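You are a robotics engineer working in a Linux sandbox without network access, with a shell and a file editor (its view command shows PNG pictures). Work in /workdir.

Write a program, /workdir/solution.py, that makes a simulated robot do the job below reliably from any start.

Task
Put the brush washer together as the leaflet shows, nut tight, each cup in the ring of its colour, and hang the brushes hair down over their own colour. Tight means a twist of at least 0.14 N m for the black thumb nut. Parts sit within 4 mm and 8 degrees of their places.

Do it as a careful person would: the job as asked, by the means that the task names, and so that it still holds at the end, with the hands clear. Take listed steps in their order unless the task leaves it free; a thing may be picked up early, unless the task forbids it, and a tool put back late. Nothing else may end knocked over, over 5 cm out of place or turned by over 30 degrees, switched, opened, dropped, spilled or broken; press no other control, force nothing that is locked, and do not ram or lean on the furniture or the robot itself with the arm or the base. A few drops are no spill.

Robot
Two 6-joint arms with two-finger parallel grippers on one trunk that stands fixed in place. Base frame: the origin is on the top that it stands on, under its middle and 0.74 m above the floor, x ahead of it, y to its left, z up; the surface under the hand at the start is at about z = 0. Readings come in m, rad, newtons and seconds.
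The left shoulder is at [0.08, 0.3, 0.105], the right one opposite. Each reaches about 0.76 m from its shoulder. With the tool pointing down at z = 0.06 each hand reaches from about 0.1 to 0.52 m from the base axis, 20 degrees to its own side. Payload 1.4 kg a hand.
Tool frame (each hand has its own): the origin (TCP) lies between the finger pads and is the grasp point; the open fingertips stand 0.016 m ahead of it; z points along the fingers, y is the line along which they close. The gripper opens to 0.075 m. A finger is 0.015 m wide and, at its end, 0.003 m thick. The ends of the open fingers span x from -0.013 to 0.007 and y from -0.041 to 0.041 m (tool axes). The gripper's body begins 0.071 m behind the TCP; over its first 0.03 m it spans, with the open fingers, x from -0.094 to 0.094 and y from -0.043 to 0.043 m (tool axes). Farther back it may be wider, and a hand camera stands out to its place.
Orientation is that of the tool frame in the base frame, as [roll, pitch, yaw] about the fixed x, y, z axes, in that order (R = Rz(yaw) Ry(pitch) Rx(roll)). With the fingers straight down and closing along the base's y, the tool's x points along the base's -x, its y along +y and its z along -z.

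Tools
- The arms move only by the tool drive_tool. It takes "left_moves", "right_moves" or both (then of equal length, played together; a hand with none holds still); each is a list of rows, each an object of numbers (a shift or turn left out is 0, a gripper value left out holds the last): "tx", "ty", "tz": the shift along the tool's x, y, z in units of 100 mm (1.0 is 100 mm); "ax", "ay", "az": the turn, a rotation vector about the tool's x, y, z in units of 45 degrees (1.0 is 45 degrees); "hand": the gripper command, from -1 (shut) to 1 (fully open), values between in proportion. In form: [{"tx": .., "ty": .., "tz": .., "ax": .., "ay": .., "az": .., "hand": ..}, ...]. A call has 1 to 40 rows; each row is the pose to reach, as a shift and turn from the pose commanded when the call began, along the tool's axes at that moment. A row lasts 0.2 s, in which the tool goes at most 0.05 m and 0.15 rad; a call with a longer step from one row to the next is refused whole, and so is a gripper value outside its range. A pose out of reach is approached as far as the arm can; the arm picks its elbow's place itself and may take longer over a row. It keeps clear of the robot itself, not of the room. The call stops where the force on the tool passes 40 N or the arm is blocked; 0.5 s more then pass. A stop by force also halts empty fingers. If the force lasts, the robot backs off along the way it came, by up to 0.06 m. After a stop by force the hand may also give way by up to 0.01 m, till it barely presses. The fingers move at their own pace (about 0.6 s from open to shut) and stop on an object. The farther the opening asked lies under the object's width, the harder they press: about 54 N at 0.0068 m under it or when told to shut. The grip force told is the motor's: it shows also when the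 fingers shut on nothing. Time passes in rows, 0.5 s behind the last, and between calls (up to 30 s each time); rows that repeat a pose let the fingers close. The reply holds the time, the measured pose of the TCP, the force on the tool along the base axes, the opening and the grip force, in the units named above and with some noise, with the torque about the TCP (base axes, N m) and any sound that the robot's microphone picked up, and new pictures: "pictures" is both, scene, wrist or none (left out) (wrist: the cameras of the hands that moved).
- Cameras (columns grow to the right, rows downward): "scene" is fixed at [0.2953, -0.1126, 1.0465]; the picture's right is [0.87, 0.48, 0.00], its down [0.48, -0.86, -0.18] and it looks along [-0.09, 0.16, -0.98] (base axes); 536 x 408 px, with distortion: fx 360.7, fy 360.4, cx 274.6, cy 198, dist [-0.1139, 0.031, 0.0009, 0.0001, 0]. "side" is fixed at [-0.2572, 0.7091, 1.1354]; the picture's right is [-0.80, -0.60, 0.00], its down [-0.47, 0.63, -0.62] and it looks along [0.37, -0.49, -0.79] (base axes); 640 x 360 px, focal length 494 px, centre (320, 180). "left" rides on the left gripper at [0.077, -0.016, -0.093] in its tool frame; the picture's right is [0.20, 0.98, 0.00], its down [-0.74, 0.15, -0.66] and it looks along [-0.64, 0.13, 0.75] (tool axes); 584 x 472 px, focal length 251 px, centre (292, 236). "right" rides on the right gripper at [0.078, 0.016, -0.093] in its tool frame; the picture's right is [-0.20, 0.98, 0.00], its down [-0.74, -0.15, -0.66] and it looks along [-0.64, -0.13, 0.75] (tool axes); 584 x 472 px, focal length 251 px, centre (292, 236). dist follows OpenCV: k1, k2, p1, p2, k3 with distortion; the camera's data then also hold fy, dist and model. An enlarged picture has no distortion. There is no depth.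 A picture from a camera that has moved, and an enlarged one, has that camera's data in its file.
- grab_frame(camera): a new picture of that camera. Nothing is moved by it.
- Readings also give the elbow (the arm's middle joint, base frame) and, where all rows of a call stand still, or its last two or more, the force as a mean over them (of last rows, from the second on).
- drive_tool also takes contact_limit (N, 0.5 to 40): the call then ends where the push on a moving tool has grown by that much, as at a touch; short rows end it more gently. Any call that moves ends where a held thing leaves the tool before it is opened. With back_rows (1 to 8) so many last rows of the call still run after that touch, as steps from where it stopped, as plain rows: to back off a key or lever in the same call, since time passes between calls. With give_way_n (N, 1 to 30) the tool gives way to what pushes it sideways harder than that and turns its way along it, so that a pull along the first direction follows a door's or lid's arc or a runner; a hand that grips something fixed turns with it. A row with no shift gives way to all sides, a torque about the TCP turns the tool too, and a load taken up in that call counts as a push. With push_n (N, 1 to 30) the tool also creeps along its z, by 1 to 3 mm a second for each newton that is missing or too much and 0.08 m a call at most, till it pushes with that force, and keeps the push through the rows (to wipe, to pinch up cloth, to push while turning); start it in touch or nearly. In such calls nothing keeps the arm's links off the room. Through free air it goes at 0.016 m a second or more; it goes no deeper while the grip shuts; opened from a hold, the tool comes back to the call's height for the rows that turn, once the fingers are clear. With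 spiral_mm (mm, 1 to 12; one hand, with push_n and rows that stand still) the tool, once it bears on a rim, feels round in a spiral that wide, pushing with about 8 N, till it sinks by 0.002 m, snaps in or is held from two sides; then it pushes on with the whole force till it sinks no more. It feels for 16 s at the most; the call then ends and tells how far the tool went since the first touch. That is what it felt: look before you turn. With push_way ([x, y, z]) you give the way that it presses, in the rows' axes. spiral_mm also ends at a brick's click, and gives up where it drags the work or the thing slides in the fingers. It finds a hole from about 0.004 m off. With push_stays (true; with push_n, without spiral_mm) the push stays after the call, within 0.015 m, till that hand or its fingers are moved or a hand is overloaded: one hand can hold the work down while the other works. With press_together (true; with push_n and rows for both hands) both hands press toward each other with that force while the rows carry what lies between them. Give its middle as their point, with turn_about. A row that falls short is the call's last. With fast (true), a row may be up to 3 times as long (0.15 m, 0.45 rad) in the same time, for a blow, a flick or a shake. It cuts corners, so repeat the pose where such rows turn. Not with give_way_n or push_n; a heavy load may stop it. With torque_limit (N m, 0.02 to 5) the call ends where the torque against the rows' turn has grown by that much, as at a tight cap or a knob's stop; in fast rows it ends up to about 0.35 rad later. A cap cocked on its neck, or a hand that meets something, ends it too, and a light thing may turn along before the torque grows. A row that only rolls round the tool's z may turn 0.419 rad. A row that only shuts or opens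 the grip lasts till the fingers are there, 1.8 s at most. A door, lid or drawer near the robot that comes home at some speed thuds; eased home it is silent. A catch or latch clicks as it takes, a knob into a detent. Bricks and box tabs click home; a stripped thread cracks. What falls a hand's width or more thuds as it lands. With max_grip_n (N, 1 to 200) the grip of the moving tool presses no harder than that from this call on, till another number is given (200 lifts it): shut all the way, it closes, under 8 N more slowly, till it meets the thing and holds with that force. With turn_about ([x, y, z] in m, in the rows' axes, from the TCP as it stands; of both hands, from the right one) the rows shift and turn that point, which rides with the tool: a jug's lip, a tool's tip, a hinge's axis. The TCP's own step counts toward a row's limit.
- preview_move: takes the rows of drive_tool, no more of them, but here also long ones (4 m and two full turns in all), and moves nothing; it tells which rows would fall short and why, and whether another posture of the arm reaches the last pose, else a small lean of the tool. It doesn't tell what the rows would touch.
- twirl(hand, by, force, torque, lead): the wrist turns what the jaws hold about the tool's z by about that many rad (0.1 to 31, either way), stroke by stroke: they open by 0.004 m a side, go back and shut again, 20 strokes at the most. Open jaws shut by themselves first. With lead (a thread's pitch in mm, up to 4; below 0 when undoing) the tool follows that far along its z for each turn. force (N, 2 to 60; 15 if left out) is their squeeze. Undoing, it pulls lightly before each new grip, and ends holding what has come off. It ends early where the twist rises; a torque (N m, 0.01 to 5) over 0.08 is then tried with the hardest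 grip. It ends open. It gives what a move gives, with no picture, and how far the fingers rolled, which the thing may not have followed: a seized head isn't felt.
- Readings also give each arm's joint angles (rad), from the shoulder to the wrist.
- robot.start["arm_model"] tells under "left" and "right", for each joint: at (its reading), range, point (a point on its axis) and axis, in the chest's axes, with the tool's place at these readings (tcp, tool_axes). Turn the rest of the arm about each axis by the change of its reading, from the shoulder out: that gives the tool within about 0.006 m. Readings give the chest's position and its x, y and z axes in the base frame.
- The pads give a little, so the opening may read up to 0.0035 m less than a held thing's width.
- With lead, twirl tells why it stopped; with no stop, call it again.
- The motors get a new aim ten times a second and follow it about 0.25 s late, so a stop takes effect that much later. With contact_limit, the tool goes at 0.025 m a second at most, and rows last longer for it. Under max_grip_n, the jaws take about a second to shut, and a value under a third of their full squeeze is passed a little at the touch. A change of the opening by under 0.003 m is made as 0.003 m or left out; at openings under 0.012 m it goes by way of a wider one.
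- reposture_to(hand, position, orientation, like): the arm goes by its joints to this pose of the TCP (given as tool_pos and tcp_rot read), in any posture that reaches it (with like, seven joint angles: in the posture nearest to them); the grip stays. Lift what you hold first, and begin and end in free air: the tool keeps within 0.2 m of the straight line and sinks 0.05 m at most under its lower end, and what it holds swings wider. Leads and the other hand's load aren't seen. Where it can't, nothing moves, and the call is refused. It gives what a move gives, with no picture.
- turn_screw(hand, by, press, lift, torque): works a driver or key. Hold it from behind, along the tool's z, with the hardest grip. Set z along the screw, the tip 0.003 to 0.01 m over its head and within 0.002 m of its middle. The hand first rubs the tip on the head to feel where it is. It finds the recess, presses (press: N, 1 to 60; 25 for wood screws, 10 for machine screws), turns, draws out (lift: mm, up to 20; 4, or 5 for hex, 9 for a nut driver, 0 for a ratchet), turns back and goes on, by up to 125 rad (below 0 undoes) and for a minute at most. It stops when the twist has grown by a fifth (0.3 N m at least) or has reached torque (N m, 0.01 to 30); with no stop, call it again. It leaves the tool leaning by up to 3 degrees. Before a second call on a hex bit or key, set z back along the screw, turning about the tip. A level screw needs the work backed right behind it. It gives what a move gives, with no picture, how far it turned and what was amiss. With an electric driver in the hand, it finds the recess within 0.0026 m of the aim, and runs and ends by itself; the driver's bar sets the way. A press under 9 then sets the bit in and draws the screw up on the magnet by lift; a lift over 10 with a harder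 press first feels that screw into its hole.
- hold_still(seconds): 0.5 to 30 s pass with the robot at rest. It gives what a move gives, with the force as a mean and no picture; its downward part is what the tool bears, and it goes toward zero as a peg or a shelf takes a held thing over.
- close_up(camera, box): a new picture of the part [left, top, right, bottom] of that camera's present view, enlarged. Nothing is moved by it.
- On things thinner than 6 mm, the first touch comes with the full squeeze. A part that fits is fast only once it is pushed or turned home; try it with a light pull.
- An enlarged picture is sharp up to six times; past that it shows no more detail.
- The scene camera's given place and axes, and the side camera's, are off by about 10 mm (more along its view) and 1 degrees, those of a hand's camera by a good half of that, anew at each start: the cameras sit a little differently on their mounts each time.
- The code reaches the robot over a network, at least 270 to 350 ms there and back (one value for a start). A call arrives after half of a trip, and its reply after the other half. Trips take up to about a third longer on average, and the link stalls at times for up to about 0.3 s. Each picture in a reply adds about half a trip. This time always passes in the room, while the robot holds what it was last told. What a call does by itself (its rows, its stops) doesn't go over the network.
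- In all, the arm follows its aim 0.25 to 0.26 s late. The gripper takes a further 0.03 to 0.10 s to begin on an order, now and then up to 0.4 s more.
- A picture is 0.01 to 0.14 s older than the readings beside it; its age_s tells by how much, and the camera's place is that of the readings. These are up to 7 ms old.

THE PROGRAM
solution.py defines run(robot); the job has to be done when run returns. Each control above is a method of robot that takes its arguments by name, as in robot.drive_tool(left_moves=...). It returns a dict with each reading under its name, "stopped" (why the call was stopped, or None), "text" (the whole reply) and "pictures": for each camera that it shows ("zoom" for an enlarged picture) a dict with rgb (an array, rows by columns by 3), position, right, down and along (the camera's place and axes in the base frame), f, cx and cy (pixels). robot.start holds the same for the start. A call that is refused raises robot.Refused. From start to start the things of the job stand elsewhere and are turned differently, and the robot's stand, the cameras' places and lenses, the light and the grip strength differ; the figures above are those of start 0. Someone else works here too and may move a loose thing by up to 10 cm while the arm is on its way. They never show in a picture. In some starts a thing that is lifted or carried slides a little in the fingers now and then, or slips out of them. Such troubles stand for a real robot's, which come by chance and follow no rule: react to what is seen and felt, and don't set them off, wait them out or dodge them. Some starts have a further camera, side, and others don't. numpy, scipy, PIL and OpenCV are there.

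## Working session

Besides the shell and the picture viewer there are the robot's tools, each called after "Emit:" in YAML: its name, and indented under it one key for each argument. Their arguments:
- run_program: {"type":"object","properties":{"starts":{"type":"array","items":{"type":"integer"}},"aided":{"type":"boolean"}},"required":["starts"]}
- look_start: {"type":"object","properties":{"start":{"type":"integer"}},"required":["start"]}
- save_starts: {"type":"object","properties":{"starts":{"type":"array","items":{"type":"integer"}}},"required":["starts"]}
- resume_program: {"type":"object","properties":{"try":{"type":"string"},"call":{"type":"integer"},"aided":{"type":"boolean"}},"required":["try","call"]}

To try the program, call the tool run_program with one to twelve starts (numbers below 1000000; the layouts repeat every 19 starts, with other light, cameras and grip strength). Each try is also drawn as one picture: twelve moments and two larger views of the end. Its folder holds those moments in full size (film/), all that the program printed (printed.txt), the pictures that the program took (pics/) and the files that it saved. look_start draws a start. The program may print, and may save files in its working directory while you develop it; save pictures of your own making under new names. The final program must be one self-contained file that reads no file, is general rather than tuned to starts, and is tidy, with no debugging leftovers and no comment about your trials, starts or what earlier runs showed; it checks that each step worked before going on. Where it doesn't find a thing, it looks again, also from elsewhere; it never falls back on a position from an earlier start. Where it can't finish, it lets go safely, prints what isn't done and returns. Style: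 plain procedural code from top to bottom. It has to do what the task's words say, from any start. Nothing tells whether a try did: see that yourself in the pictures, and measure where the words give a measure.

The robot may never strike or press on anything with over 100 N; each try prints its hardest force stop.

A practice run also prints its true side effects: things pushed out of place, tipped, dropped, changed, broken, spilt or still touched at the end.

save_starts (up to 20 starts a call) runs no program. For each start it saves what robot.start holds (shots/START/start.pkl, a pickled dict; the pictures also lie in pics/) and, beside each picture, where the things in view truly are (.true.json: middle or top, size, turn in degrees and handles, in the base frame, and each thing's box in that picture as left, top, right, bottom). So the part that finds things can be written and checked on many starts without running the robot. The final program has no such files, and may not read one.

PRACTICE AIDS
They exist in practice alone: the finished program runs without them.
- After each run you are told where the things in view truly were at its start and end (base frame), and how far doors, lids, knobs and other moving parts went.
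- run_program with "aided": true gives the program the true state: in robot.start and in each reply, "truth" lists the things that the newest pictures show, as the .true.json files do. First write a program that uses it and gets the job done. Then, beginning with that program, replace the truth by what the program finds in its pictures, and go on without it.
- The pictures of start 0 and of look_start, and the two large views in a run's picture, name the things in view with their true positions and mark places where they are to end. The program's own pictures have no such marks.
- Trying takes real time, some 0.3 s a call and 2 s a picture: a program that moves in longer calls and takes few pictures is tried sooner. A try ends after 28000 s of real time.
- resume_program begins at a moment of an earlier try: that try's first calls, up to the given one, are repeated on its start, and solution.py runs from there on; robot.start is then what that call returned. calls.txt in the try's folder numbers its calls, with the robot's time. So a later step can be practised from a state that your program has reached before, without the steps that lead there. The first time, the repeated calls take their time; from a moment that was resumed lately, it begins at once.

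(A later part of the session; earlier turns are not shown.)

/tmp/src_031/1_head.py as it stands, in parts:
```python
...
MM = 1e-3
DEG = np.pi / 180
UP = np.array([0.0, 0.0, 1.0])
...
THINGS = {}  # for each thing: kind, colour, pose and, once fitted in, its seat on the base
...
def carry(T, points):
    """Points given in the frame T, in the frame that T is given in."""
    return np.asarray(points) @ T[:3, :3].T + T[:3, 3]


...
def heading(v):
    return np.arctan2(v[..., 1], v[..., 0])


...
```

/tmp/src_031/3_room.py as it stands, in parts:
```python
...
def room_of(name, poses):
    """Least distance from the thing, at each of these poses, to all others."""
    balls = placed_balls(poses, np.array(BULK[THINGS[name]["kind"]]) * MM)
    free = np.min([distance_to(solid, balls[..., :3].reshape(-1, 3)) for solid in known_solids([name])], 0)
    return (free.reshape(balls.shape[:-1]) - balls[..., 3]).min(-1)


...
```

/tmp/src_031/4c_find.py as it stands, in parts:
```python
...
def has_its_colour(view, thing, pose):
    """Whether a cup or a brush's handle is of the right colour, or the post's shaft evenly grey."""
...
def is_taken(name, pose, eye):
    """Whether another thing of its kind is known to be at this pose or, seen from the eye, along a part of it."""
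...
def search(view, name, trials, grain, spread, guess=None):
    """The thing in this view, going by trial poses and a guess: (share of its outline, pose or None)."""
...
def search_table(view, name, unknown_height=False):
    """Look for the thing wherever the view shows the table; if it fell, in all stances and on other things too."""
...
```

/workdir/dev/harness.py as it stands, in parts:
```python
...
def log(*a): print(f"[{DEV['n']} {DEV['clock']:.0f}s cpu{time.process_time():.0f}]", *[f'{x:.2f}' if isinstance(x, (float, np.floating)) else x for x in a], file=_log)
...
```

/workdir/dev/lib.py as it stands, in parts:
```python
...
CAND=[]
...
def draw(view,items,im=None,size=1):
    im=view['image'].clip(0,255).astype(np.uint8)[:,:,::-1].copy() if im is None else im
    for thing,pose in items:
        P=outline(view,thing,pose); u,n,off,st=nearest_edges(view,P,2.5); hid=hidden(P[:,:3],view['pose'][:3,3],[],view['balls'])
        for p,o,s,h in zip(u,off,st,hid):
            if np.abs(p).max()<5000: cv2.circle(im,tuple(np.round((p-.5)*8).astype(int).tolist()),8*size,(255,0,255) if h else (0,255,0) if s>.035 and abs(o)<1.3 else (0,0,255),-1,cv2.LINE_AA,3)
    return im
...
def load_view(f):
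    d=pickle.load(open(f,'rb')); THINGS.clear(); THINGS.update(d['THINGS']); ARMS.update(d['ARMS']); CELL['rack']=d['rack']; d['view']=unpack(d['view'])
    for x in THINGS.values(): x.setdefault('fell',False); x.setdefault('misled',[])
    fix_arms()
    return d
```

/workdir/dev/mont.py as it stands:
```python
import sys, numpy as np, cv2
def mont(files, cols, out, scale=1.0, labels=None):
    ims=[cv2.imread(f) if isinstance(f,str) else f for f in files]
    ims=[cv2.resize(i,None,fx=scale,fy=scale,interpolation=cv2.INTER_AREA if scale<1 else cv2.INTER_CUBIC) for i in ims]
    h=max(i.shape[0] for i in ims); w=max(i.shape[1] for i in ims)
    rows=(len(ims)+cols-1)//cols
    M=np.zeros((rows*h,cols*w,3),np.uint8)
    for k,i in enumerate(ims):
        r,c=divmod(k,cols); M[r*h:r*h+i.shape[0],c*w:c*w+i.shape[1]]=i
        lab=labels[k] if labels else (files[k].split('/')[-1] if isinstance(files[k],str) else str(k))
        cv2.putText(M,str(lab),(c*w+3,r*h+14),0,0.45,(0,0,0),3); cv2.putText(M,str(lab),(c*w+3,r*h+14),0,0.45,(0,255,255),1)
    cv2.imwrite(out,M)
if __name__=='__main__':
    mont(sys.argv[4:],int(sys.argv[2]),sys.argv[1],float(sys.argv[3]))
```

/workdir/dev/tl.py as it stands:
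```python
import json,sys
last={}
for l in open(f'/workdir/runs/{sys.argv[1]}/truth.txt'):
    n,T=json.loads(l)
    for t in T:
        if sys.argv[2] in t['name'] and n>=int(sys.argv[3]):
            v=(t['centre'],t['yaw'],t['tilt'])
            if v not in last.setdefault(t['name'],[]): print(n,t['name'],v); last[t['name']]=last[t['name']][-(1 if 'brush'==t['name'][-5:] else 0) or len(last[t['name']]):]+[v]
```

View /tmp/m.png

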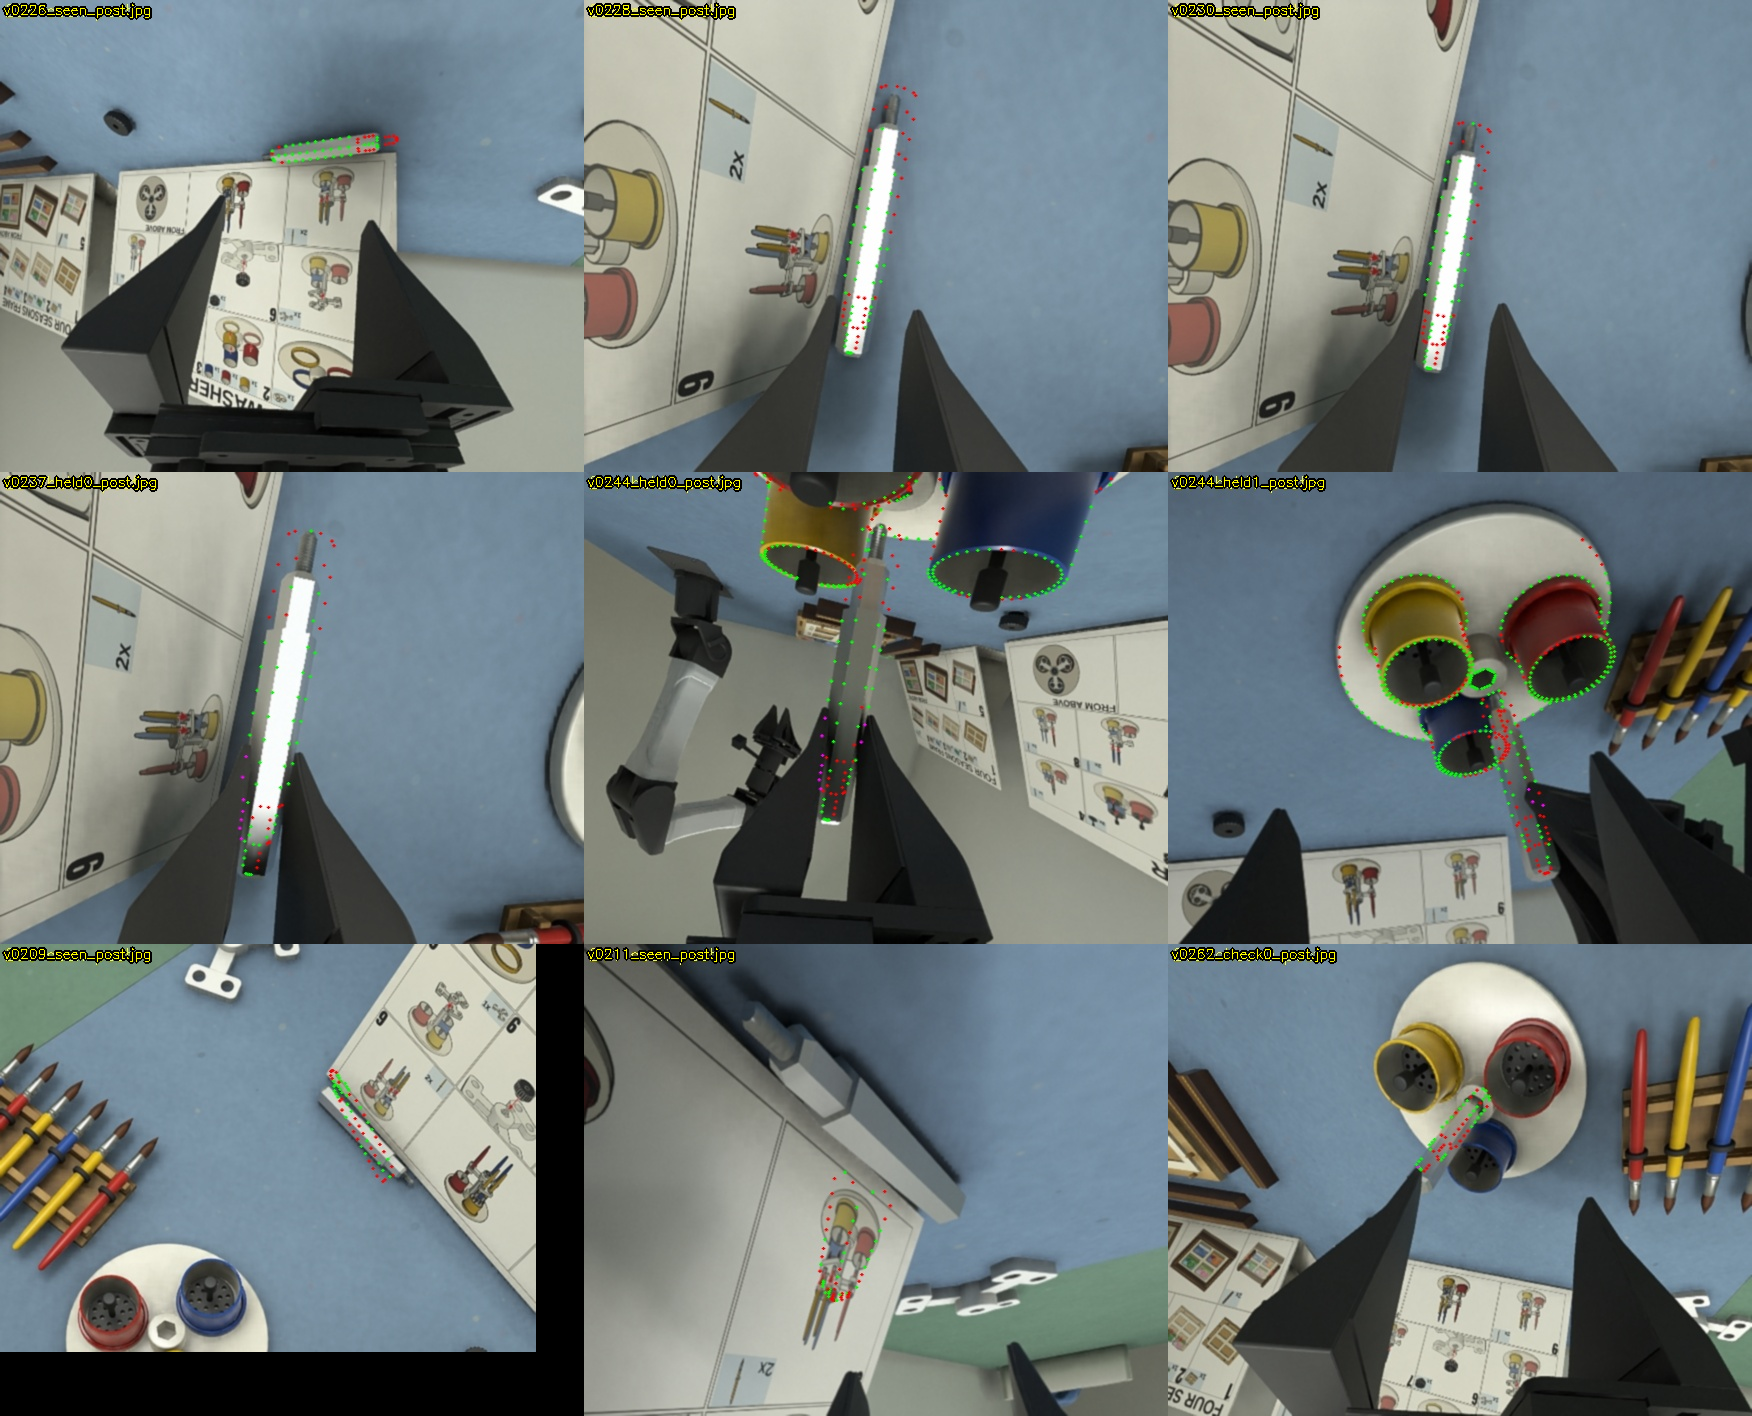

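```bash
cd /workdir; for r in runs/031_start1*; do echo "$r $(grep -h 'seen post\|held post\|checked post' $r/log.txt | awk '{ if ($4=="seen") printf "S%s ", $6; else if ($4=="held") printf "H%s:%s ", $6,$7; else printf "C%s:%s ", $6,$7}')"; done
```

```text
runs/031_start100 S0.71 H1:0.89 H3:0.76 H3:0.77 C2:0.82 C2:0.80 C2:0.52 C2:0.69 
runs/031_start101 S0.88 H1:1.00 S0.90 S0.93 H1:0.98 H3:0.80 H3:0.75 H3:0.74 C2:0.84 C2:0.83 C2:0.83 
runs/031_start102 S0.86 H1:0.89 S0.89 S0.94 H1:0.98 H3:0.81 H3:0.73 C2:0.83 C2:0.71 C2:0.74 
runs/031_start103 S0.85 H1:0.87 S0.85 S0.81 H1:0.87 H3:0.89 H3:0.84 H3:0.82 C2:0.82 C2:0.72 C2:0.80 
runs/031_start104 S0.79 H1:0.90 H3:0.73 H3:0.80 C2:0.77 C2:0.69 C2:0.67 C2:0.70 
runs/031_start105 S0.88 H1:0.91 S0.80 S0.97 H1:0.95 H3:0.85 H3:0.85 H3:0.84 C2:0.87 C2:0.83 C2:0.78 
runs/031_start106 S0.85 S0.56 S0.64 S0.95 S0.54 S0.57 H1:0.70 H3:0.56 H3:0.60 C2:0.17 C1:0.52 C2:0.30 C2:0.30 C2:0.29 
runs/031_start107 S0.88 H1:0.89 S0.93 S0.95 H1:0.77 H3:0.84 H3:0.89 H3:0.86 C2:0.77 C2:0.47 C2:0.43 
runs/031_start108 S0.80 H1:0.92 S0.76 S0.97 H1:0.94 H3:0.92 H3:0.90 H3:0.93 C2:0.88 C2:0.73 C2:0.89 
runs/031_start109 S0.85 H1:0.90 S0.84 S0.93 H1:0.96 H3:0.84 H3:0.78 C2:0.81 C2:0.60 C2:0.74 
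runs/031_start110 S0.75 H1:0.91 S0.86 S0.96 H1:0.96 H3:0.92 H3:0.93 C2:0.93 C2:0.86 C2:0.83 
runs/031_start111 S0.85 H1:0.92 S0.94 S0.93 H1:0.83 H3:0.87 H3:0.90 H3:0.84 C2:0.80 C2:0.65 C2:0.71 
```

```bash
cd /workdir; python3 - <<'E'
import glob,re,collections,numpy as np
S=collections.defaultdict(list)
for f in sorted(glob.glob('runs/03[01]_*/log.txt')+glob.glob('runs/029_*/log.txt')):
    L=open(f).read().split('\n'); prev=''
    cur=None
    for l in L:
        if ' lowered ' in l or ' turned ' in l: cur=[]; S['x'].append((f,l[:60],cur))
        elif 'MARK' in l: cur=None
        elif ' checked ' in l and cur is not None:
            m=re.search(r'checked (.*?) (\d) ([\d.]+) (\[.*?\]) (.*)',l); cur.append((m[1],int(m[2]),float(m[3]),m[5]))
K=collections.defaultdict(list)
for f,l,c in S['x']:
    if not c: continue
    kind=[k for k in ('grid','cup','post','hanger','nut','brush') if k in c[0][0]][0]
    K[kind].append(c[0][2])
    if len(c)>1 or c[0][2]<.55: print(f[5:17],l[:14],kind,[(a[1],a[2]) for a in c],c[-1][3])
for k,v in K.items(): print(k,len(v),np.percentile(v,[0,5,25,50,100]))
E
```

```text
029_start23/ [202 492s cpu6 grid [(2, 0.49)] rel[-0.9 -0.   0.6] tilt0
029_start25/ [286 618s cpu7 grid [(2, 0.53)] rel[-0.4  0.5  0.8] tilt0
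029_start25/ [462 981s cpu1 nut [(2, 0.34), (1, 0.46)] rel[-1.1  7.8 -1.1] tilt137
029_start9/l [182 434s cpu4 grid [(2, 0.46)] rel[-0.3 -0.6 -0.2] tilt0
031_start102 [236 476s cpu5 grid [(2, 0.49)] rel[-0.9  0.3  1.1] tilt0
031_start102 [505 1151s cpu brush [(1, 0.89), (1, 0.89)] rel[-0.5  0.2  1.5] tilt2
031_start104 [148 341s cpu3 grid [(2, 0.5)] rel[ 0.9 -1.2 -0.6] tilt0
031_start104 [479 1129s cpu brush [(2, 0.77), (1, 0.79)] rel[1.9 3.6 2. ] tilt3
031_start104 [507 1200s cpu brush [(2, 0.79), (1, 0.48), (1, 0.86)] rel[ 3.  -2.3  3.5] tilt3
031_start104 [541 1284s cpu brush [(2, 0.51)] rel[2.  3.  0.7] tilt0
031_start106 [166 333s cpu4 grid [(1, 0.38), (1, 0.64)] rel[ 0.3 -0.7  0.3] tilt0
031_start106 [193 377s cpu4 grid [(2, 0.51)] rel[ 0.2 -0.2  0.8] tilt0
031_start106 [254 511s cpu6 post [(2, 0.17), (1, 0.52)] rel[-5.2  2.9  0.6] tilt173
031_start106 [291 572s cpu6 hanger [(1, 0.17), (0, 0.0), (1, 0.13), (0, 0.0)] rel[  9.4 -11.1  36. ] tilt0
031_start108 [145 321s cpu3 grid [(2, 0.53)] rel[-0.6  0.2  1.3] tilt0
031_start109 [210 444s cpu4 grid [(2, 0.54)] rel[ 0.5  0.1 -0.2] tilt0
031_start109 [401 915s cpu7 brush [(2, 0.81), (1, 0.85)] rel[ 0.7 -1.7  1.8] tilt1
031_start109 [486 1112s cpu brush [(1, 0.29), (1, 0.43), (1, 0.65)] rel[ 4.6 -0.4  2.8] tilt1
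cup 54 [0.66 0.73 0.78 0.8  0.99]
grid 54 [0.38 0.49 0.59 0.66 0.96]
post 17 [0.17  0.626 0.78  0.82  0.93 ]
hanger 17 [0.17  0.594 0.88  0.91  0.96 ]
nut 25 [0.34  0.772 0.84  0.91  1.   ]
brush 70 [0.29  0.599 0.76  0.805 0.9  ]
```

```bash
cd /workdir; grep -n "second red brush" runs/031_start108/log.txt | grep -v MARK | cut -c1-170 | head -70
```

```text
351:[487 1157s cpu104] seen second red brush 0.91 moved [-1.  -0.1 -0.7] [-0.1  0.   0. ] err[-3.6 -1.4 -2. ] tilt90
352:[490 1164s cpu104] gripped second red brush left 9.00 [ 1.1  1.2  1.6 -0.2  0.4 -0.3] tilt/lean [-0.1  0. ]
353:[492 1166s cpu104] held second red brush 1 0.91 [-0.   0.1  2.5 -0.1  0.6  0. ] rel[-0.7 -0.9  1. ] tilt90 mytilt 89.65
355:[492 1166s cpu112] relay second red brush 0.08 [458.  274.8   9.5] [-0.9 -0.5  0. ]
356:[495 1181s cpu112] laid second red brush [-1.  -0.7  1.1  0.2 -0.2 -0.1]
358:[498 1184s cpu114] seen second red brush 0.94 moved [ 5.  -5.5  4. ] [-6.   0.8 -0. ] err[-0.8  1.3 -4.3] tilt94
361:[501 1201s cpu116] seen second red brush 0.93 moved [ 1.2 -4.2  5. ] [ 2.1  0.1 -0. ] err[ 0.  -3.   3.7] tilt94
362:[503 1205s cpu118] seen second red brush 0.93 moved [ 3.9 -1.6 -0.3] [ 0.   0.3 -0. ] err[ 3.7 -4.2  3.4] tilt94
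363:[510 1217s cpu118] gripped second red brush right 9.90 [-3.   2.4 -1.  -0.3 -0.6  0.2] tilt/lean [-42.9   0. ]
364:[512 1220s cpu118] held second red brush 1 0.90 [ 0.4  0.4  0.9 -0.2 -0.6 -0. ] rel[ 7.6 -2.8  4.5] tilt94 mytilt 94.43
368:[514 1225s cpu118] SLIP second red brush [299.7 249.1 104.3]
369:[514 1225s cpu118] TROUBLE second red brush the second red brush has slipped out of the fingers
372:[528 1257s cpu132] seen second red brush 0.80 moved [0. 0. 0.] [-0.  0. -0.] err[-16.7 -26.   39. ] tilt83
373:[530 1266s cpu135] TROUBLE second red brush the second red brush is not where it was
375:[543 1293s cpu150] seen second red brush 0.65 moved [0. 0. 0.] [0. 0. 0.] err[-30.8 -54.3  51. ] tilt83
377:[546 1315s cpu154] TROUBLE second red brush the second red brush is not where it was
380:[549 1334s cpu162] seen second red brush 0.64 moved [0. 0. 0.] [0. 0. 0.] err[-27.2 -26.4  51.2] tilt83
381:[551 1345s cpu164] TROUBLE second red brush the second red brush is not where it was
383:[564 1374s cpu179] seen second red brush 0.70 moved [0. 0. 0.] [-0. -0. -0.] err[-26.6  36.  -69.4] tilt2
385:[566 1388s cpu182] TROUBLE second red brush the second red brush is not where it was
389:[582 1436s cpu205] seen second red brush 0.88 moved [0. 0. 0.] [ 0. -0.  0.] err[-10.9 -13.8  18.1] tilt83
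390:[585 1457s cpu208] TROUBLE second red brush the second red brush is not where it was
392:[587 1463s cpu213] seen second red brush 0.79 moved [0. 0. 0.] [ 0. -0.  0.] err[-22.1 -51.3  36.5] tilt83
393:[589 1474s cpu217] TROUBLE second red brush the second red brush is not where it was
395:[602 1505s cpu233] seen second red brush 0.69 moved [0. 0. 0.] [ 0. -0. -0.] err[-33.1 -63.2  42.2] tilt83
396:[604 1515s cpu236] TROUBLE second red brush the second red brush is not where it was
400:[641 1654s cpu280] seen second red brush 0.83 moved [0. 0. 0.] [ 0.  0. -0.] err[-30.6 -44.8  26.5] tilt83
402:[643 1663s cpu282] TROUBLE second red brush the second red brush is not where it was
404:[645 1669s cpu286] seen second red brush 0.78 moved [0. 0. 0.] [-0. -0. -0.] err[-27.6 -48.2  56.5] tilt83
405:[647 1680s cpu290] TROUBLE second red brush the second red brush is not where it was
409:[686 1811s cpu330] seen second red brush 0.88 moved [0. 0. 0.] [-0.  0.  0.] err[-40.9 -45.5  38.1] tilt83
411:[688 1820s cpu333] TROUBLE second red brush the second red brush is not where it was
413:[701 1848s cpu346] seen second red brush 0.81 moved [0. 0. 0.] [ 0. -0.  0.] err[-29.1 -51.7  50.5] tilt83
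414:[703 1858s cpu350] TROUBLE second red brush the second red brush is not where it was
418:[754 2004s cpu389] TROUBLE second red brush the second red brush is nowhere to be seen
420:[756 2026s cpu393] seen second red brush 0.73 moved [0. 0. 0.] [-0. -0. -0.] err[-21.6 -49.4  47.9] tilt83
422:[758 2034s cpu396] TROUBLE second red brush the second red brush is not where it was
424:[781 2109s cpu425] seen second red brush 0.63 moved [0. 0. 0.] [ 0. -0. -0.] err[-28.2 -73.9  22.4] tilt83
426:[783 2117s cpu428] TROUBLE second red brush the second red brush is not where it was
429:[801 2172s cpu453] seen second red brush 0.88 moved [0. 0. 0.] [ 0. -0.  0.] err[-6.7  0.7  9.9] tilt83
430:[804 2191s cpu457] TROUBLE second red brush the second red brush is not where it was
433:[824 2265s cpu474] seen second red brush 0.95 moved [0. 0. 0.] [ 0. -0.  0.] err[-3.9 -0.5 -0.8] tilt83
435:[828 2284s cpu476] seen second red brush 0.89 moved [12.8  4.2 -8. ] [2.7 0.4 0. ] err[ 8.3  4.1 -4.8] tilt83
436:[830 2288s cpu478] seen second red brush 0.94 moved [-2.  -3.6  2.4] [0.4 0.3 0. ] err[ 5.9  0.7 -1.8] tilt83
437:[833 2296s cpu478] gripped second red brush right 10.20 [ 2.1  0.6  1.5 -0.2  0.2 -0.3] tilt/lean [-10.4 -23.9]
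438:[835 2298s cpu478] held second red brush 1 0.86 [ 0.6 -0.3  2.2  0.3 -2.7  0. ] rel[5.  1.2 3.5] tilt83 mytilt 85.83
445:[840 2317s cpu479] held second red brush 2 0.76 [ 8.3 -3.5  1.4 -0.8  2.4  0. ] rel[0.1 0.4 1.6] tilt1 mytilt 0.80
447:[840 2317s cpu479] over second red brush [  4.    5.9 -17.1  -0.4  -0.7   0.2]
451:[844 2322s cpu480] held second red brush 2 0.82 [-0.  -1.5  0.8  0.8  0.2 -0. ] rel[1.  1.1 2.6] tilt1 mytilt 0.99
453:[844 2322s cpu480] over second red brush [-1.4 -0.5  0.5 -0.5  0.9  0.5]
455:[850 2333s cpu480] lowered second red brush [-0.2  0.4 -1.1] [-1.4  1.9  1.1]
459:[854 2337s cpu481] checked second red brush 2 0.77 [-0.9 -1.  -1.   3.4] rel[0.8 2.  1.5] tilt3
```

```bash
cd /workdir; R=runs/031_start108; python3 dev/mont.py /tmp/m.png 3 1 $R/v0528_seen*.jpg $R/v0530_trouble.jpg $R/v0543_seen*.jpg $R/v0546_trouble.jpg $R/v0582_seen*.jpg $R/v0585_trouble.jpg $R/v0801_seen*.jpg $R/v0804_trouble.jpg $R/v0828_seen*.jpg; python3 -c "
import cv2; print(cv2.imread('/tmp/m.png').shape)"; python3 dev/tl.py 031_start108 "red brush" 512 | head -20;  R=runs/029_start25; grep -n " nut" $R/log.txt | cut -c1-170 | tail -32
```

```text
(1416, 1752, 3)
307:[431 921s cpu99] SLIP nut [396.   77.7 155.6]
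308:[431 921s cpu99] TROUBLE nut the nut has slipped out of the fingers
309:[431 921s cpu99] MARK fit in the nut
310:[433 927s cpu101] seen nut 0.88 moved [0. 0. 0.] [-0. -0. -0.] err[-5.6 -3.2  0. ] tilt180
312:[436 940s cpu102] seen nut 0.78 moved [ 3.   1.  -2.3] [-2.8  2.3  0. ] err[-2.2 -2.5 -2.3] tilt180
313:[443 952s cpu102] gripped nut left 26.90 [ 1.5 -1.7  1.2  0.1 -0.3 -0.1] tilt/lean [-28.4  -0.3]
314:[445 954s cpu102] held nut 1 0.57 [ 0.4 -0.3 -1.   0.  -2.7  0. ] rel[-1.6  4.2 -1.9] tilt179 mytilt 0.79
315:[445 954s cpu102] MARK holding nut
320:[451 966s cpu105] held nut 3 0.49 [ 0.3 -0.4 -0.1 -0.1  0.3  0. ] rel[-0.4  3.  -3.8] tilt178 mytilt 0.82
322:[451 966s cpu105] over nut [  1.3  -1.5 -11.6  -0.5   0.6  -3.1]
325:[461 976s cpu107] held nut 3 0.52 [-0.  -0.1 -0.1  0.1 -0.1  0. ] rel[-0.2  2.9 -4. ] tilt179 mytilt 0.06
327:[461 976s cpu107] over nut [ 1.  -0.5  0.5 -0.   0.  -0.4]
328:[462 981s cpu107] lowered nut [ 1.5 -1.7  1. ] [ 0.4 -0.1  0.8]
332:[466 985s cpu108] checked nut 2 0.34 [ 0.4 -2.6 -2.1  1.6] rel[ 0.   5.7 -2.5] tilt137
334:[470 995s cpu108] checked nut 1 0.46 [-1.  -0.  -0.7  0.2] rel[-1.1  7.8 -1.1] tilt137
335:[470 995s cpu108] MARK tighten the nut
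347:[509 1115s cpu109] checked nut 1 0.04 [1.8 1.  0.9 1.1] rel[-400.3 -350.9  124.6] tilt71
349:[511 1118s cpu109] checked nut 1 0.16 [1.5 0.9 0.8 0.7] rel[-400.6 -351.3  124.6] tilt71
351:[513 1122s cpu110] checked nut 1 0.30 [-0.3 -0.4 -0.9  0.7] rel[-402.1 -352.7  122.8] tilt71
354:[515 1130s cpu110] checked nut 1 0.10 [-0.9  1.3 -0.6  0.7] rel[-402.4 -351.   123.1] tilt71
355:[515 1130s cpu110] TROUBLE nut the nut is not in its seat
356:[515 1130s cpu110] MARK fit in the nut
357:[527 1142s cpu126] seen nut 0.75 moved [0. 0. 0.] [-0. -0.  0.] err[-356.8 -366.6   54.5] tilt71
358:[527 1142s cpu126] TROUBLE nut no hand can take the nut
359:[527 1142s cpu126] MARK fit in the nut
360:[539 1188s cpu149] seen nut 0.73 moved [0. 0. 0.] [ 0.  0. -0.] err[-291.1 -810.1   -2. ] tilt71
361:[542 1206s cpu150] TROUBLE nut the nut is not where it was
362:[542 1206s cpu150] MARK fit in the nut
363:[559 1244s cpu176] seen nut 0.72 moved [0. 0. 0.] [ 0. -0.  0.] err[-394.9 -760.5    0.5] tilt71
364:[561 1254s cpu177] seen nut 0.58 moved [-5.9  2.   8.9] [ 3.3  3.5 -0.1] err[-401.3 -758.5    9.9] tilt71
365:[563 1256s cpu178] TROUBLE nut the nut is not where it was
366:[563 1256s cpu178] END gave up nut
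```

View /tmp/m.png

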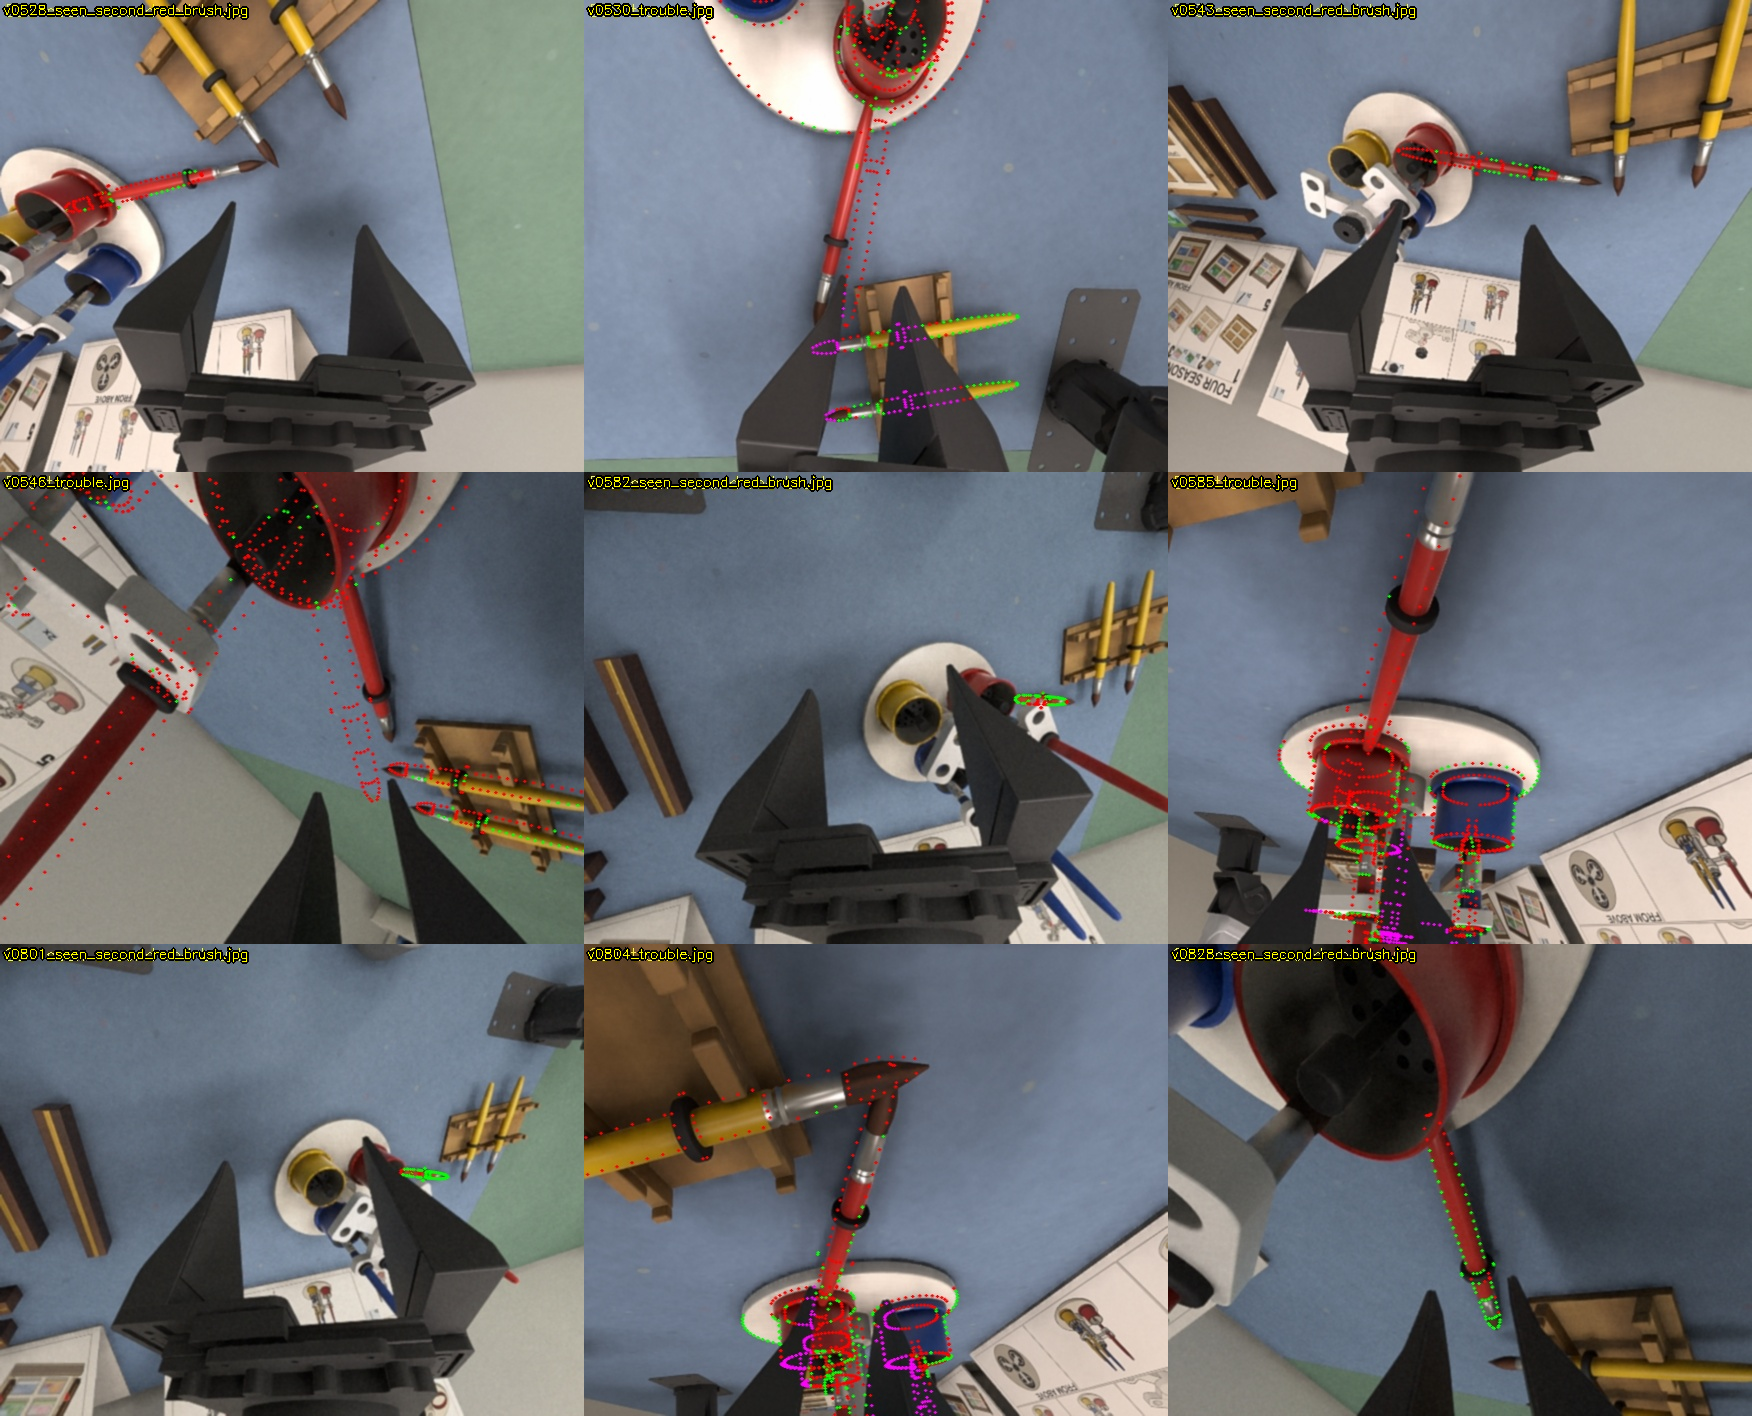

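```bash
cd /workdir/dev; export OMP_NUM_THREADS=1; cat > n6.py <<'E'
from lib import *
ims=[]
for f in sys.argv[1:]:
    d=load_view(f); v=d['view']; name=d['name']; th=THINGS[name]; kind=th['kind']
    th['fell']=True; th['misled']=[]; t0=time.time(); CAND.clear()
    P=search_table(v,name)
    T=[t for t in d.get('truth',[]) if kind in t['name'] and (not th['colour'] or th['colour'] in t['name'])]
    print(f[-32:],'%.1fs'%(time.time()-t0),[(t['centre'],t['tilt']) for t in T])
    mid=dict(nut=8,brush=85,cup=22.5,grid=27,post=63,hanger=10)[kind]*MM*UP
    for n,p,s in sorted(CAND,key=lambda c:-c[2])[:4]:
        print('   %.2f'%s,carry(p,mid)/MM,'tilt %.0f az %.0f'%(np.arccos(p[2,2].clip(-1,1))/DEG,heading(p[:3,2])/DEG),'col',has_its_colour(v,th,p),'taken',is_taken(name,p,v['pose'][:3,3]),'room %.0f'%(room_of(name,p[None])[0]/MM))
    if P is not None: print('   ->',carry(P,mid)/MM,'tilt %.0f az %.0f'%(np.arccos(P[2,2].clip(-1,1))/DEG,heading(P[:3,2])/DEG))
    im=draw(v,[(th,P)] if P is not None else []); cv2.imwrite('/tmp/n6_%d.jpg'%len(ims),im); ims.append('/tmp/n6_%d.jpg'%len(ims))
E
R=../runs/031_start108; timeout 500 python3 n6.py $R/s0528_seen.pkl $R/s0530_trouble.pkl $R/s0543_seen.pkl $R/s0546_trouble.pkl $R/s0582_seen.pkl $R/s0585_trouble.pkl $R/s0801_seen.pkl $R/s0804_trouble.pkl; grep -n "room_of" -A14 ../src/3_room.py | head -60
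```

```text
runs/031_start108/s0528_seen.pkl 3.2s [([0.287, 0.055, 0.129], 2), ([0.296, 0.157, 0.013], 83)]
   0.73 [274.38  70.46  16.75] tilt 100 az 75 col True taken False room -8
   0.71 [279.86  78.66   7.82] tilt 81 az 82 col True taken False room -11
   0.60 [265.44  35.41  17.91] tilt 81 az 78 col False taken False room -12
   0.60 [276.32  63.71  20.18] tilt 100 az 81 col True taken False room -6
   -> [274.01 104.86  45.51] tilt 100 az 75
s/031_start108/s0530_trouble.pkl 3.5s []
   0.49 [272.48  62.74  15.65] tilt 80 az -105 col True taken False room -9
   0.49 [272.42  61.92   8.23] tilt 90 az -105 col True taken False room -8
   0.47 [275.65  67.03  22.43] tilt 100 az -103 col True taken True room -8
   0.38 [277.54  71.3   32.25] tilt 108 az -103 col True taken True room -9
runs/031_start108/s0543_seen.pkl 4.8s [([0.287, 0.055, 0.129], 2), ([0.296, 0.157, 0.013], 83)]
   0.64 [286.27  83.25  11.5 ] tilt 91 az -100 col True taken False room -7
   0.63 [284.14  87.16  18.99] tilt 102 az -93 col True taken False room -12
   0.59 [253.15 306.77  11.44] tilt 90 az 102 col False taken False room -6
   0.58 [279.89  92.46  29.91] tilt 111 az -88 col True taken False room -11
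   -> [268.81  97.95  53.37] tilt 91 az -100
s/031_start108/s0546_trouble.pkl 8.0s []
   0.66 [291.33  81.36  12.91] tilt 96 az -92 col True taken False room -12
   0.66 [287.77  81.14  14.78] tilt 89 az 82 col True taken False room -7
   0.64 [235.58 333.17  28.06] tilt 71 az -99 col False taken False room -8
   0.63 [298.51 165.87  15.77] tilt 101 az 73 col True taken False room 13
   -> [245.48  51.91  61.35] tilt 96 az -92
runs/031_start108/s0582_seen.pkl 5.3s [([0.287, 0.055, 0.129], 2), ([0.296, 0.157, 0.013], 83)]
   0.87 [293.3  166.75  15.7 ] tilt 104 az 76 col False taken False room 13
   0.86 [286.29 149.3   30.7 ] tilt 106 az 76 col False taken False room -4
   0.69 [254.94 277.36  10.93] tilt 90 az 97 col False taken False room -10
   0.63 [251.6  304.18   8.31] tilt 90 az -75 col False taken False room -10
s/031_start108/s0585_trouble.pkl 3.2s []
   0.65 [295.84  81.74  30.4 ] tilt 112 az -90 col True taken False room -11
   0.65 [287.49 -28.21  31.94] tilt 71 az 86 col True taken False room -8
   0.60 [279.46  67.53   8.73] tilt 90 az 81 col True taken False room -8
   0.58 [282.86  93.97  11.18] tilt 101 az -99 col True taken False room -11
   -> [297.12 126.86  50.25] tilt 112 az -90
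runs/031_start108/s0801_seen.pkl 4.9s [([0.287, 0.055, 0.129], 2), ([0.296, 0.157, 0.013], 83)]
   0.88 [294.81 170.3   13.58] tilt 104 az 76 col True taken False room 13
   0.78 [286.62 157.45  30.21] tilt 108 az 74 col True taken False room 6
   0.68 [250.88 327.57   8.16] tilt 91 az 100 col False taken False room -5
   0.65 [230.95 339.19  28.5 ] tilt 69 az -95 col False taken False room -8
   -> [289.34 157.75  22.85] tilt 104 az 76
s/031_start108/s0804_trouble.pkl 2.8s []
   0.69 [277.26  58.18  17.29] tilt 99 az 79 col True taken False room -9
   0.61 [273.48  63.66  30.18] tilt 108 az 76 col True taken False room -6
   0.61 [278.74 108.24  31.61] tilt 110 az -92 col True taken False room -11
   0.60 [279.76  62.93   6.9 ] tilt 89 az 80 col True taken False room -11
   -> [278.1  130.01  44.99] tilt 99 az 79
106:def room_of(name, poses):
107-    """Least distance from the thing, at each of these poses, to all others."""
108-    balls = placed_balls(poses, np.array(BULK[THINGS[name]["kind"]]) * MM)
109-    free = np.min([distance_to(solid, balls[..., :3].reshape(-1, 3)) for solid in known_solids([name])], 0)
110-    return (free.reshape(balls.shape[:-1]) - balls[..., 3]).min(-1)
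111-
112-
113-def body_of(kind, pose):
114-    """Points that span the thing."""
115-    corners = [carry(at, grid_of([-(b if round_ else a), b if round_ else a], [-b, b], [bottom, top]))
116-               for at, round_, (a, b, bottom, top) in solids_of(kind, pose)]
117-    return np.vstack(corners)
118-
119-
120-def fixed_solids():
```

```bash
cd /workdir; ls -d /tmp/src_*; grep -h '"brush": dict(core' -A1 /tmp/src_0*/4c_find.py; grep -h "survey missing" runs/031*/log.txt | cut -c1-200; cat dev/ed.py; sed -n 1,105p src/3_room.py
```

```text
/tmp/src_014
/tmp/src_022
/tmp/src_023
/tmp/src_026
/tmp/src_027
/tmp/src_028
/tmp/src_031
    "brush": dict(core=90, marks=[[0, 0, 90], [0, 0, 60], [0, 0, 120]], shade=None, by=0.2,
                  headings=np.arange(0, 360, 5), lies=22),
--
    "brush": dict(core=90, marks=[[0, 0, 90], [0, 0, 60], [0, 0, 120]], shade=None, by=0.2,
                  headings=np.arange(0, 360, 5), lies=22),
--
    "brush": dict(core=90, stances=[90], headings=np.arange(0, 360, 5),
                  marks=[[0, 0, 60], [0, 0, 86], [0, 0, 53], [0, 0, 67]], shade=None, by=0.2),
--
    "brush": dict(core=90, stances=[90], headings=np.arange(0, 360, 5),
                  marks=[[0, 0, 60], [0, 0, 86], [0, 0, 53], [0, 0, 67]], shade=None, by=0.2),
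--
    "brush": dict(core=90, stances=[90], headings=np.arange(0, 360, 5),
                  marks=[[0, 0, 60], [0, 0, 86], [0, 0, 53], [0, 0, 67]], shade=None, by=0.2),
--
    "brush": dict(core=90, stances=[90], headings=np.arange(0, 360, 5),
                  marks=[[0, 0, 60], [0, 0, 86], [0, 0, 53], [0, 0, 67]], shade=None, by=0.2),
--
    "brush": dict(core=90, stances=[90], leaning=[70, 80, 100, 110], headings=np.arange(0, 360, 5),
                  marks=[[0, 0, 60], [0, 0, 86], [0, 0, 53], [0, 0, 67]], shade=None, by=0.2),
[13 10s cpu15] survey missing []
[13 10s cpu18] survey missing ['blue cup']
[68 151s cpu30] survey missing ['blue cup']
[93 198s cpu35] survey missing ['blue cup']
[13 10s cpu18] survey missing ['second blue brush', 'second red brush']
[50 102s cpu26] survey missing []
[13 10s cpu20] survey missing []
[13 10s cpu17] survey missing []
[13 10s cpu17] survey missing []
[13 10s cpu18] survey missing []
[13 10s cpu19] survey missing []
[13 10s cpu17] survey missing []
[13 10s cpu16] survey missing []
[13 10s cpu19] survey missing []
[13 10s cpu17] survey missing []
import glob
def sub(a,b,n=1):
    F=[f for f in sorted(glob.glob('/workdir/src/*.py')) if a in open(f).read()]
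    assert len(F)==1,(F,a); s=open(F[0]).read(); assert n==0 or s.count(a)==n,(s.count(a),a); open(F[0],'w').write(s.replace(a,b))
def between(a,b,new):
    """replace from the start of a up to (not including) b"""
    F=[f for f in sorted(glob.glob('/workdir/src/*.py')) if a in open(f).read()]
    assert len(F)==1,(F,a); s=open(F[0]).read(); i=s.index(a); j=s.index(b,i+1) if b else len(s); open(F[0],'w').write(s[:i]+new+s[j:])
def func(name,new):
    F=[f for f in sorted(glob.glob('/workdir/src/*.py')) if f'\ndef {name}(' in open(f).read()]
    assert len(F)==1,(F,name); s=open(F[0]).read(); i=s.index(f'\ndef {name}(')+1; j=s.find('\n\n\n',i); j=len(s) if j<0 else j+3
    open(F[0],'w').write(s[:i]+(new.strip('\n')+'\n\n\n' if new.strip() else '')+s[j:])
# ---------------------------------------------------------------- shapes and clearance

def tube(inner, outer, bottom, top, at=np.eye(4)):
    return at, True, np.array([inner, outer, bottom, top]) * MM


def block(half_x, half_y, bottom, top, at=np.eye(4)):
    return at, False, np.array([half_x, half_y, bottom, top]) * MM


def around(k, radius=0.0):
    """Frame on the k-th of the washer's three spokes."""
    return frame(spin(2, k * 120 * DEG)) @ frame(p=[radius * MM, 0, 0])


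HEADROOM = 0.045  # on its way the arm keeps over whatever may stand on the table
LEAFLET_LEAN = frame(spin(1, 30 * DEG))
SOLIDS = {
    "base": [tube(0, 91.6, 0, 12), tube(8.5, 17, 12, 36)] + [tube(28, 32, 12, 18.5, around(k, 52)) for k in range(3)],
    "cup": [tube(25, 27, 0, 45), tube(0, 26, 0, 4)],
    "grid": [tube(0, 22, 0, 6), tube(0, 3, 6, 40), tube(0, 6, 40, 54)],
    "post": [tube(0, 8, 3, 94), tube(0, 6, 94, 111), tube(0, 3, 111, 126)],
    "hanger": [tube(6.5, 16.5, 0, 20)] + [block(13, 9, 0, 9.5, around(k, 28)) for k in range(3)]
    + [block(12, 27, 0, 10, around(k, 52)) for k in range(3)],
    "nut": [tube(0, 13.5, 6, 16), tube(0, 8, 0, 6)],
    "brush": [tube(0, 4, 10, 24), tube(0, 5, 24, 140), tube(0, 9.5, 71.5, 76.5), tube(0, 3, 140, 170)],
    "leaflet": [block(5, 215, 0, 325, LEAFLET_LEAN)],
}
# Balls (x, y, z, radius) that enclose a thing while it is carried.
BULK = {
    "cup": [[14 * np.cos(a), 14 * np.sin(a), z, 16] for a in np.arange(6) * 60 * DEG for z in (13, 32)],
    "grid": [[15 * np.cos(a), 15 * np.sin(a), 5, 9] for a in np.arange(6) * 60 * DEG] + [[0, 0, 25, 6]],
    "post": [[0, 0, z, 9] for z in range(8, 125, 11)],
    "hanger": [[*(spin(2, k * 120 * DEG) @ [x, y, 7]), 13] for k in range(3)
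               for x, y in ((10, 0), (30, 0), (52, 0), (52, 18), (52, -18))],
    "nut": [[0, 0, 10, 14]],
    "brush": [[0, 0, z, 6] for z in range(5, 170, 8)],
}
# One finger, layer by layer: z, from x, to x, thickness.
FINGER = [(14.5, -6.2, 6.2, 3), (10.5, -10, 6.5, 3.6), (6, -13, 7, 4.2), (1, -17, 7, 4.8), (-4.5, -21, 7.5, 5.4),
          (-11, -25, 8, 6), (-18, -30, 8, 9), (-27, -37, 8, 13), (-38, -53, 8, 17.5), (-50, -76, 9, 23),
          (-62, -94, 12, 27)]
FINGER_BALLS = np.array([[x, t / 2, z, t / 2] for z, a, b, t in FINGER
                         for x in np.linspace(a + t / 2, b - t / 2, int((b - a) / max(t, 5)) + 1)]) * MM
PALM_BALLS = np.array([[x, y, -77, 19] for x in (-78, -53, -28, -4) for y in (-32, -11, 11, 32)]
                      + [[-44, 0, -112, 38], [-44, 0, -140, 38], [-44, 0, -166, 42]]) * MM
ROUGH_HAND = np.array([[-44, 0, -166, 44], [-44, 0, -120, 44], [-65, 0, -70, 50], [-15, 0, -70, 54], [-8, 0, -15, 48]]) * MM
LINK_BALLS = [np.array(balls) * MM for balls in (
    [[0, 0, z, 42] for z in (70, 120, 170, 220, 264)],
    [[x, 0, 60, 42] for x in (40, 90, 140, 190)],
    [[0, 0, 0, 50], [35, 0, 40, 42], [74, 0, 60, 44]])]


def hand_balls(hand, opening, camera=True):
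    """Balls that fill the hand, in the tool's frame; the fingers' come first."""
    finger = FINGER_BALLS + [0, opening / 2, 0, 0]
    balls = [finger, finger * [1, -1, 1, 1], PALM_BALLS]
    if camera:
        lens = ARMS[hand]["mount"][:3, 3]
        balls += [np.c_[np.linspace([-0.015, 0, -0.125], lens, 6)[1:], [0.009] * 4 + [0.023]]]
    return np.concatenate(balls)


def rough_balls(hand, q):
    """A few large balls that enclose the arm with its hand and camera."""
    lens = ARMS[hand]["told_mount"][:3, 3]
    return robot_balls(hand, q, np.r_[ROUGH_HAND, [[*lens, 0.032], [0.025, 0, -0.11, 0.025]]], as_read=True)


def room_between_arms(hand, q, other_q=None):
    """Least distance from the arm, at each row of q, to the other one (as it stands, if left out)."""
    other = other_hand(hand)
    return room_between(rough_balls(hand, q), rough_balls(other, ARMS[other]["q"] if other_q is None else other_q))


def room_between(a, b):
    """Least distance between two sets of balls; either may be a stack of sets."""
    a, b = a[..., :, None, :], b[..., None, :, :]
    return (length(a[..., :3] - b[..., :3]) - a[..., 3] - b[..., 3]).min((-1, -2))


def placed_balls(T, balls):
    """Balls given in the frame T, or in each of a stack of frames."""
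    centres = balls[:, :3] @ np.swapaxes(T[..., :3, :3], -1, -2) + T[..., None, :3, 3]
    return np.concatenate([centres, np.broadcast_to(balls[:, 3:], centres.shape[:-1] + (1,))], -1)


def robot_balls(hand, q, balls, as_read=False):
    """The arm's own balls and the given ones of its hand: where they truly are, or where the robot takes them to be."""
    offsets, origin = (0, SHOULDERS[hand]) if as_read else (ARMS[hand]["offsets"], ARMS[hand]["origin"])
    frames = [shifted(T, origin) for T in links(q + offsets)]
    return np.concatenate([placed_balls(T, b) for T, b in zip(frames, LINK_BALLS + [balls])], -2)


def solids_of(kind, pose):
    return [(pose @ at, round_, size) for at, round_, size in SOLIDS[kind]]


def lowest_point(kind, pose):
    """Height of the thing's lowest point, for a pose or a stack of them."""
    up = pose[..., 2, 2].clip(-1, 1)
    return pose[..., 2, 3] + np.min([np.minimum(bottom * up, top * up) - radius * np.sqrt(1 - up ** 2)
                                     for _, round_, (_, radius, bottom, top) in SOLIDS[kind] if round_], 0)
```

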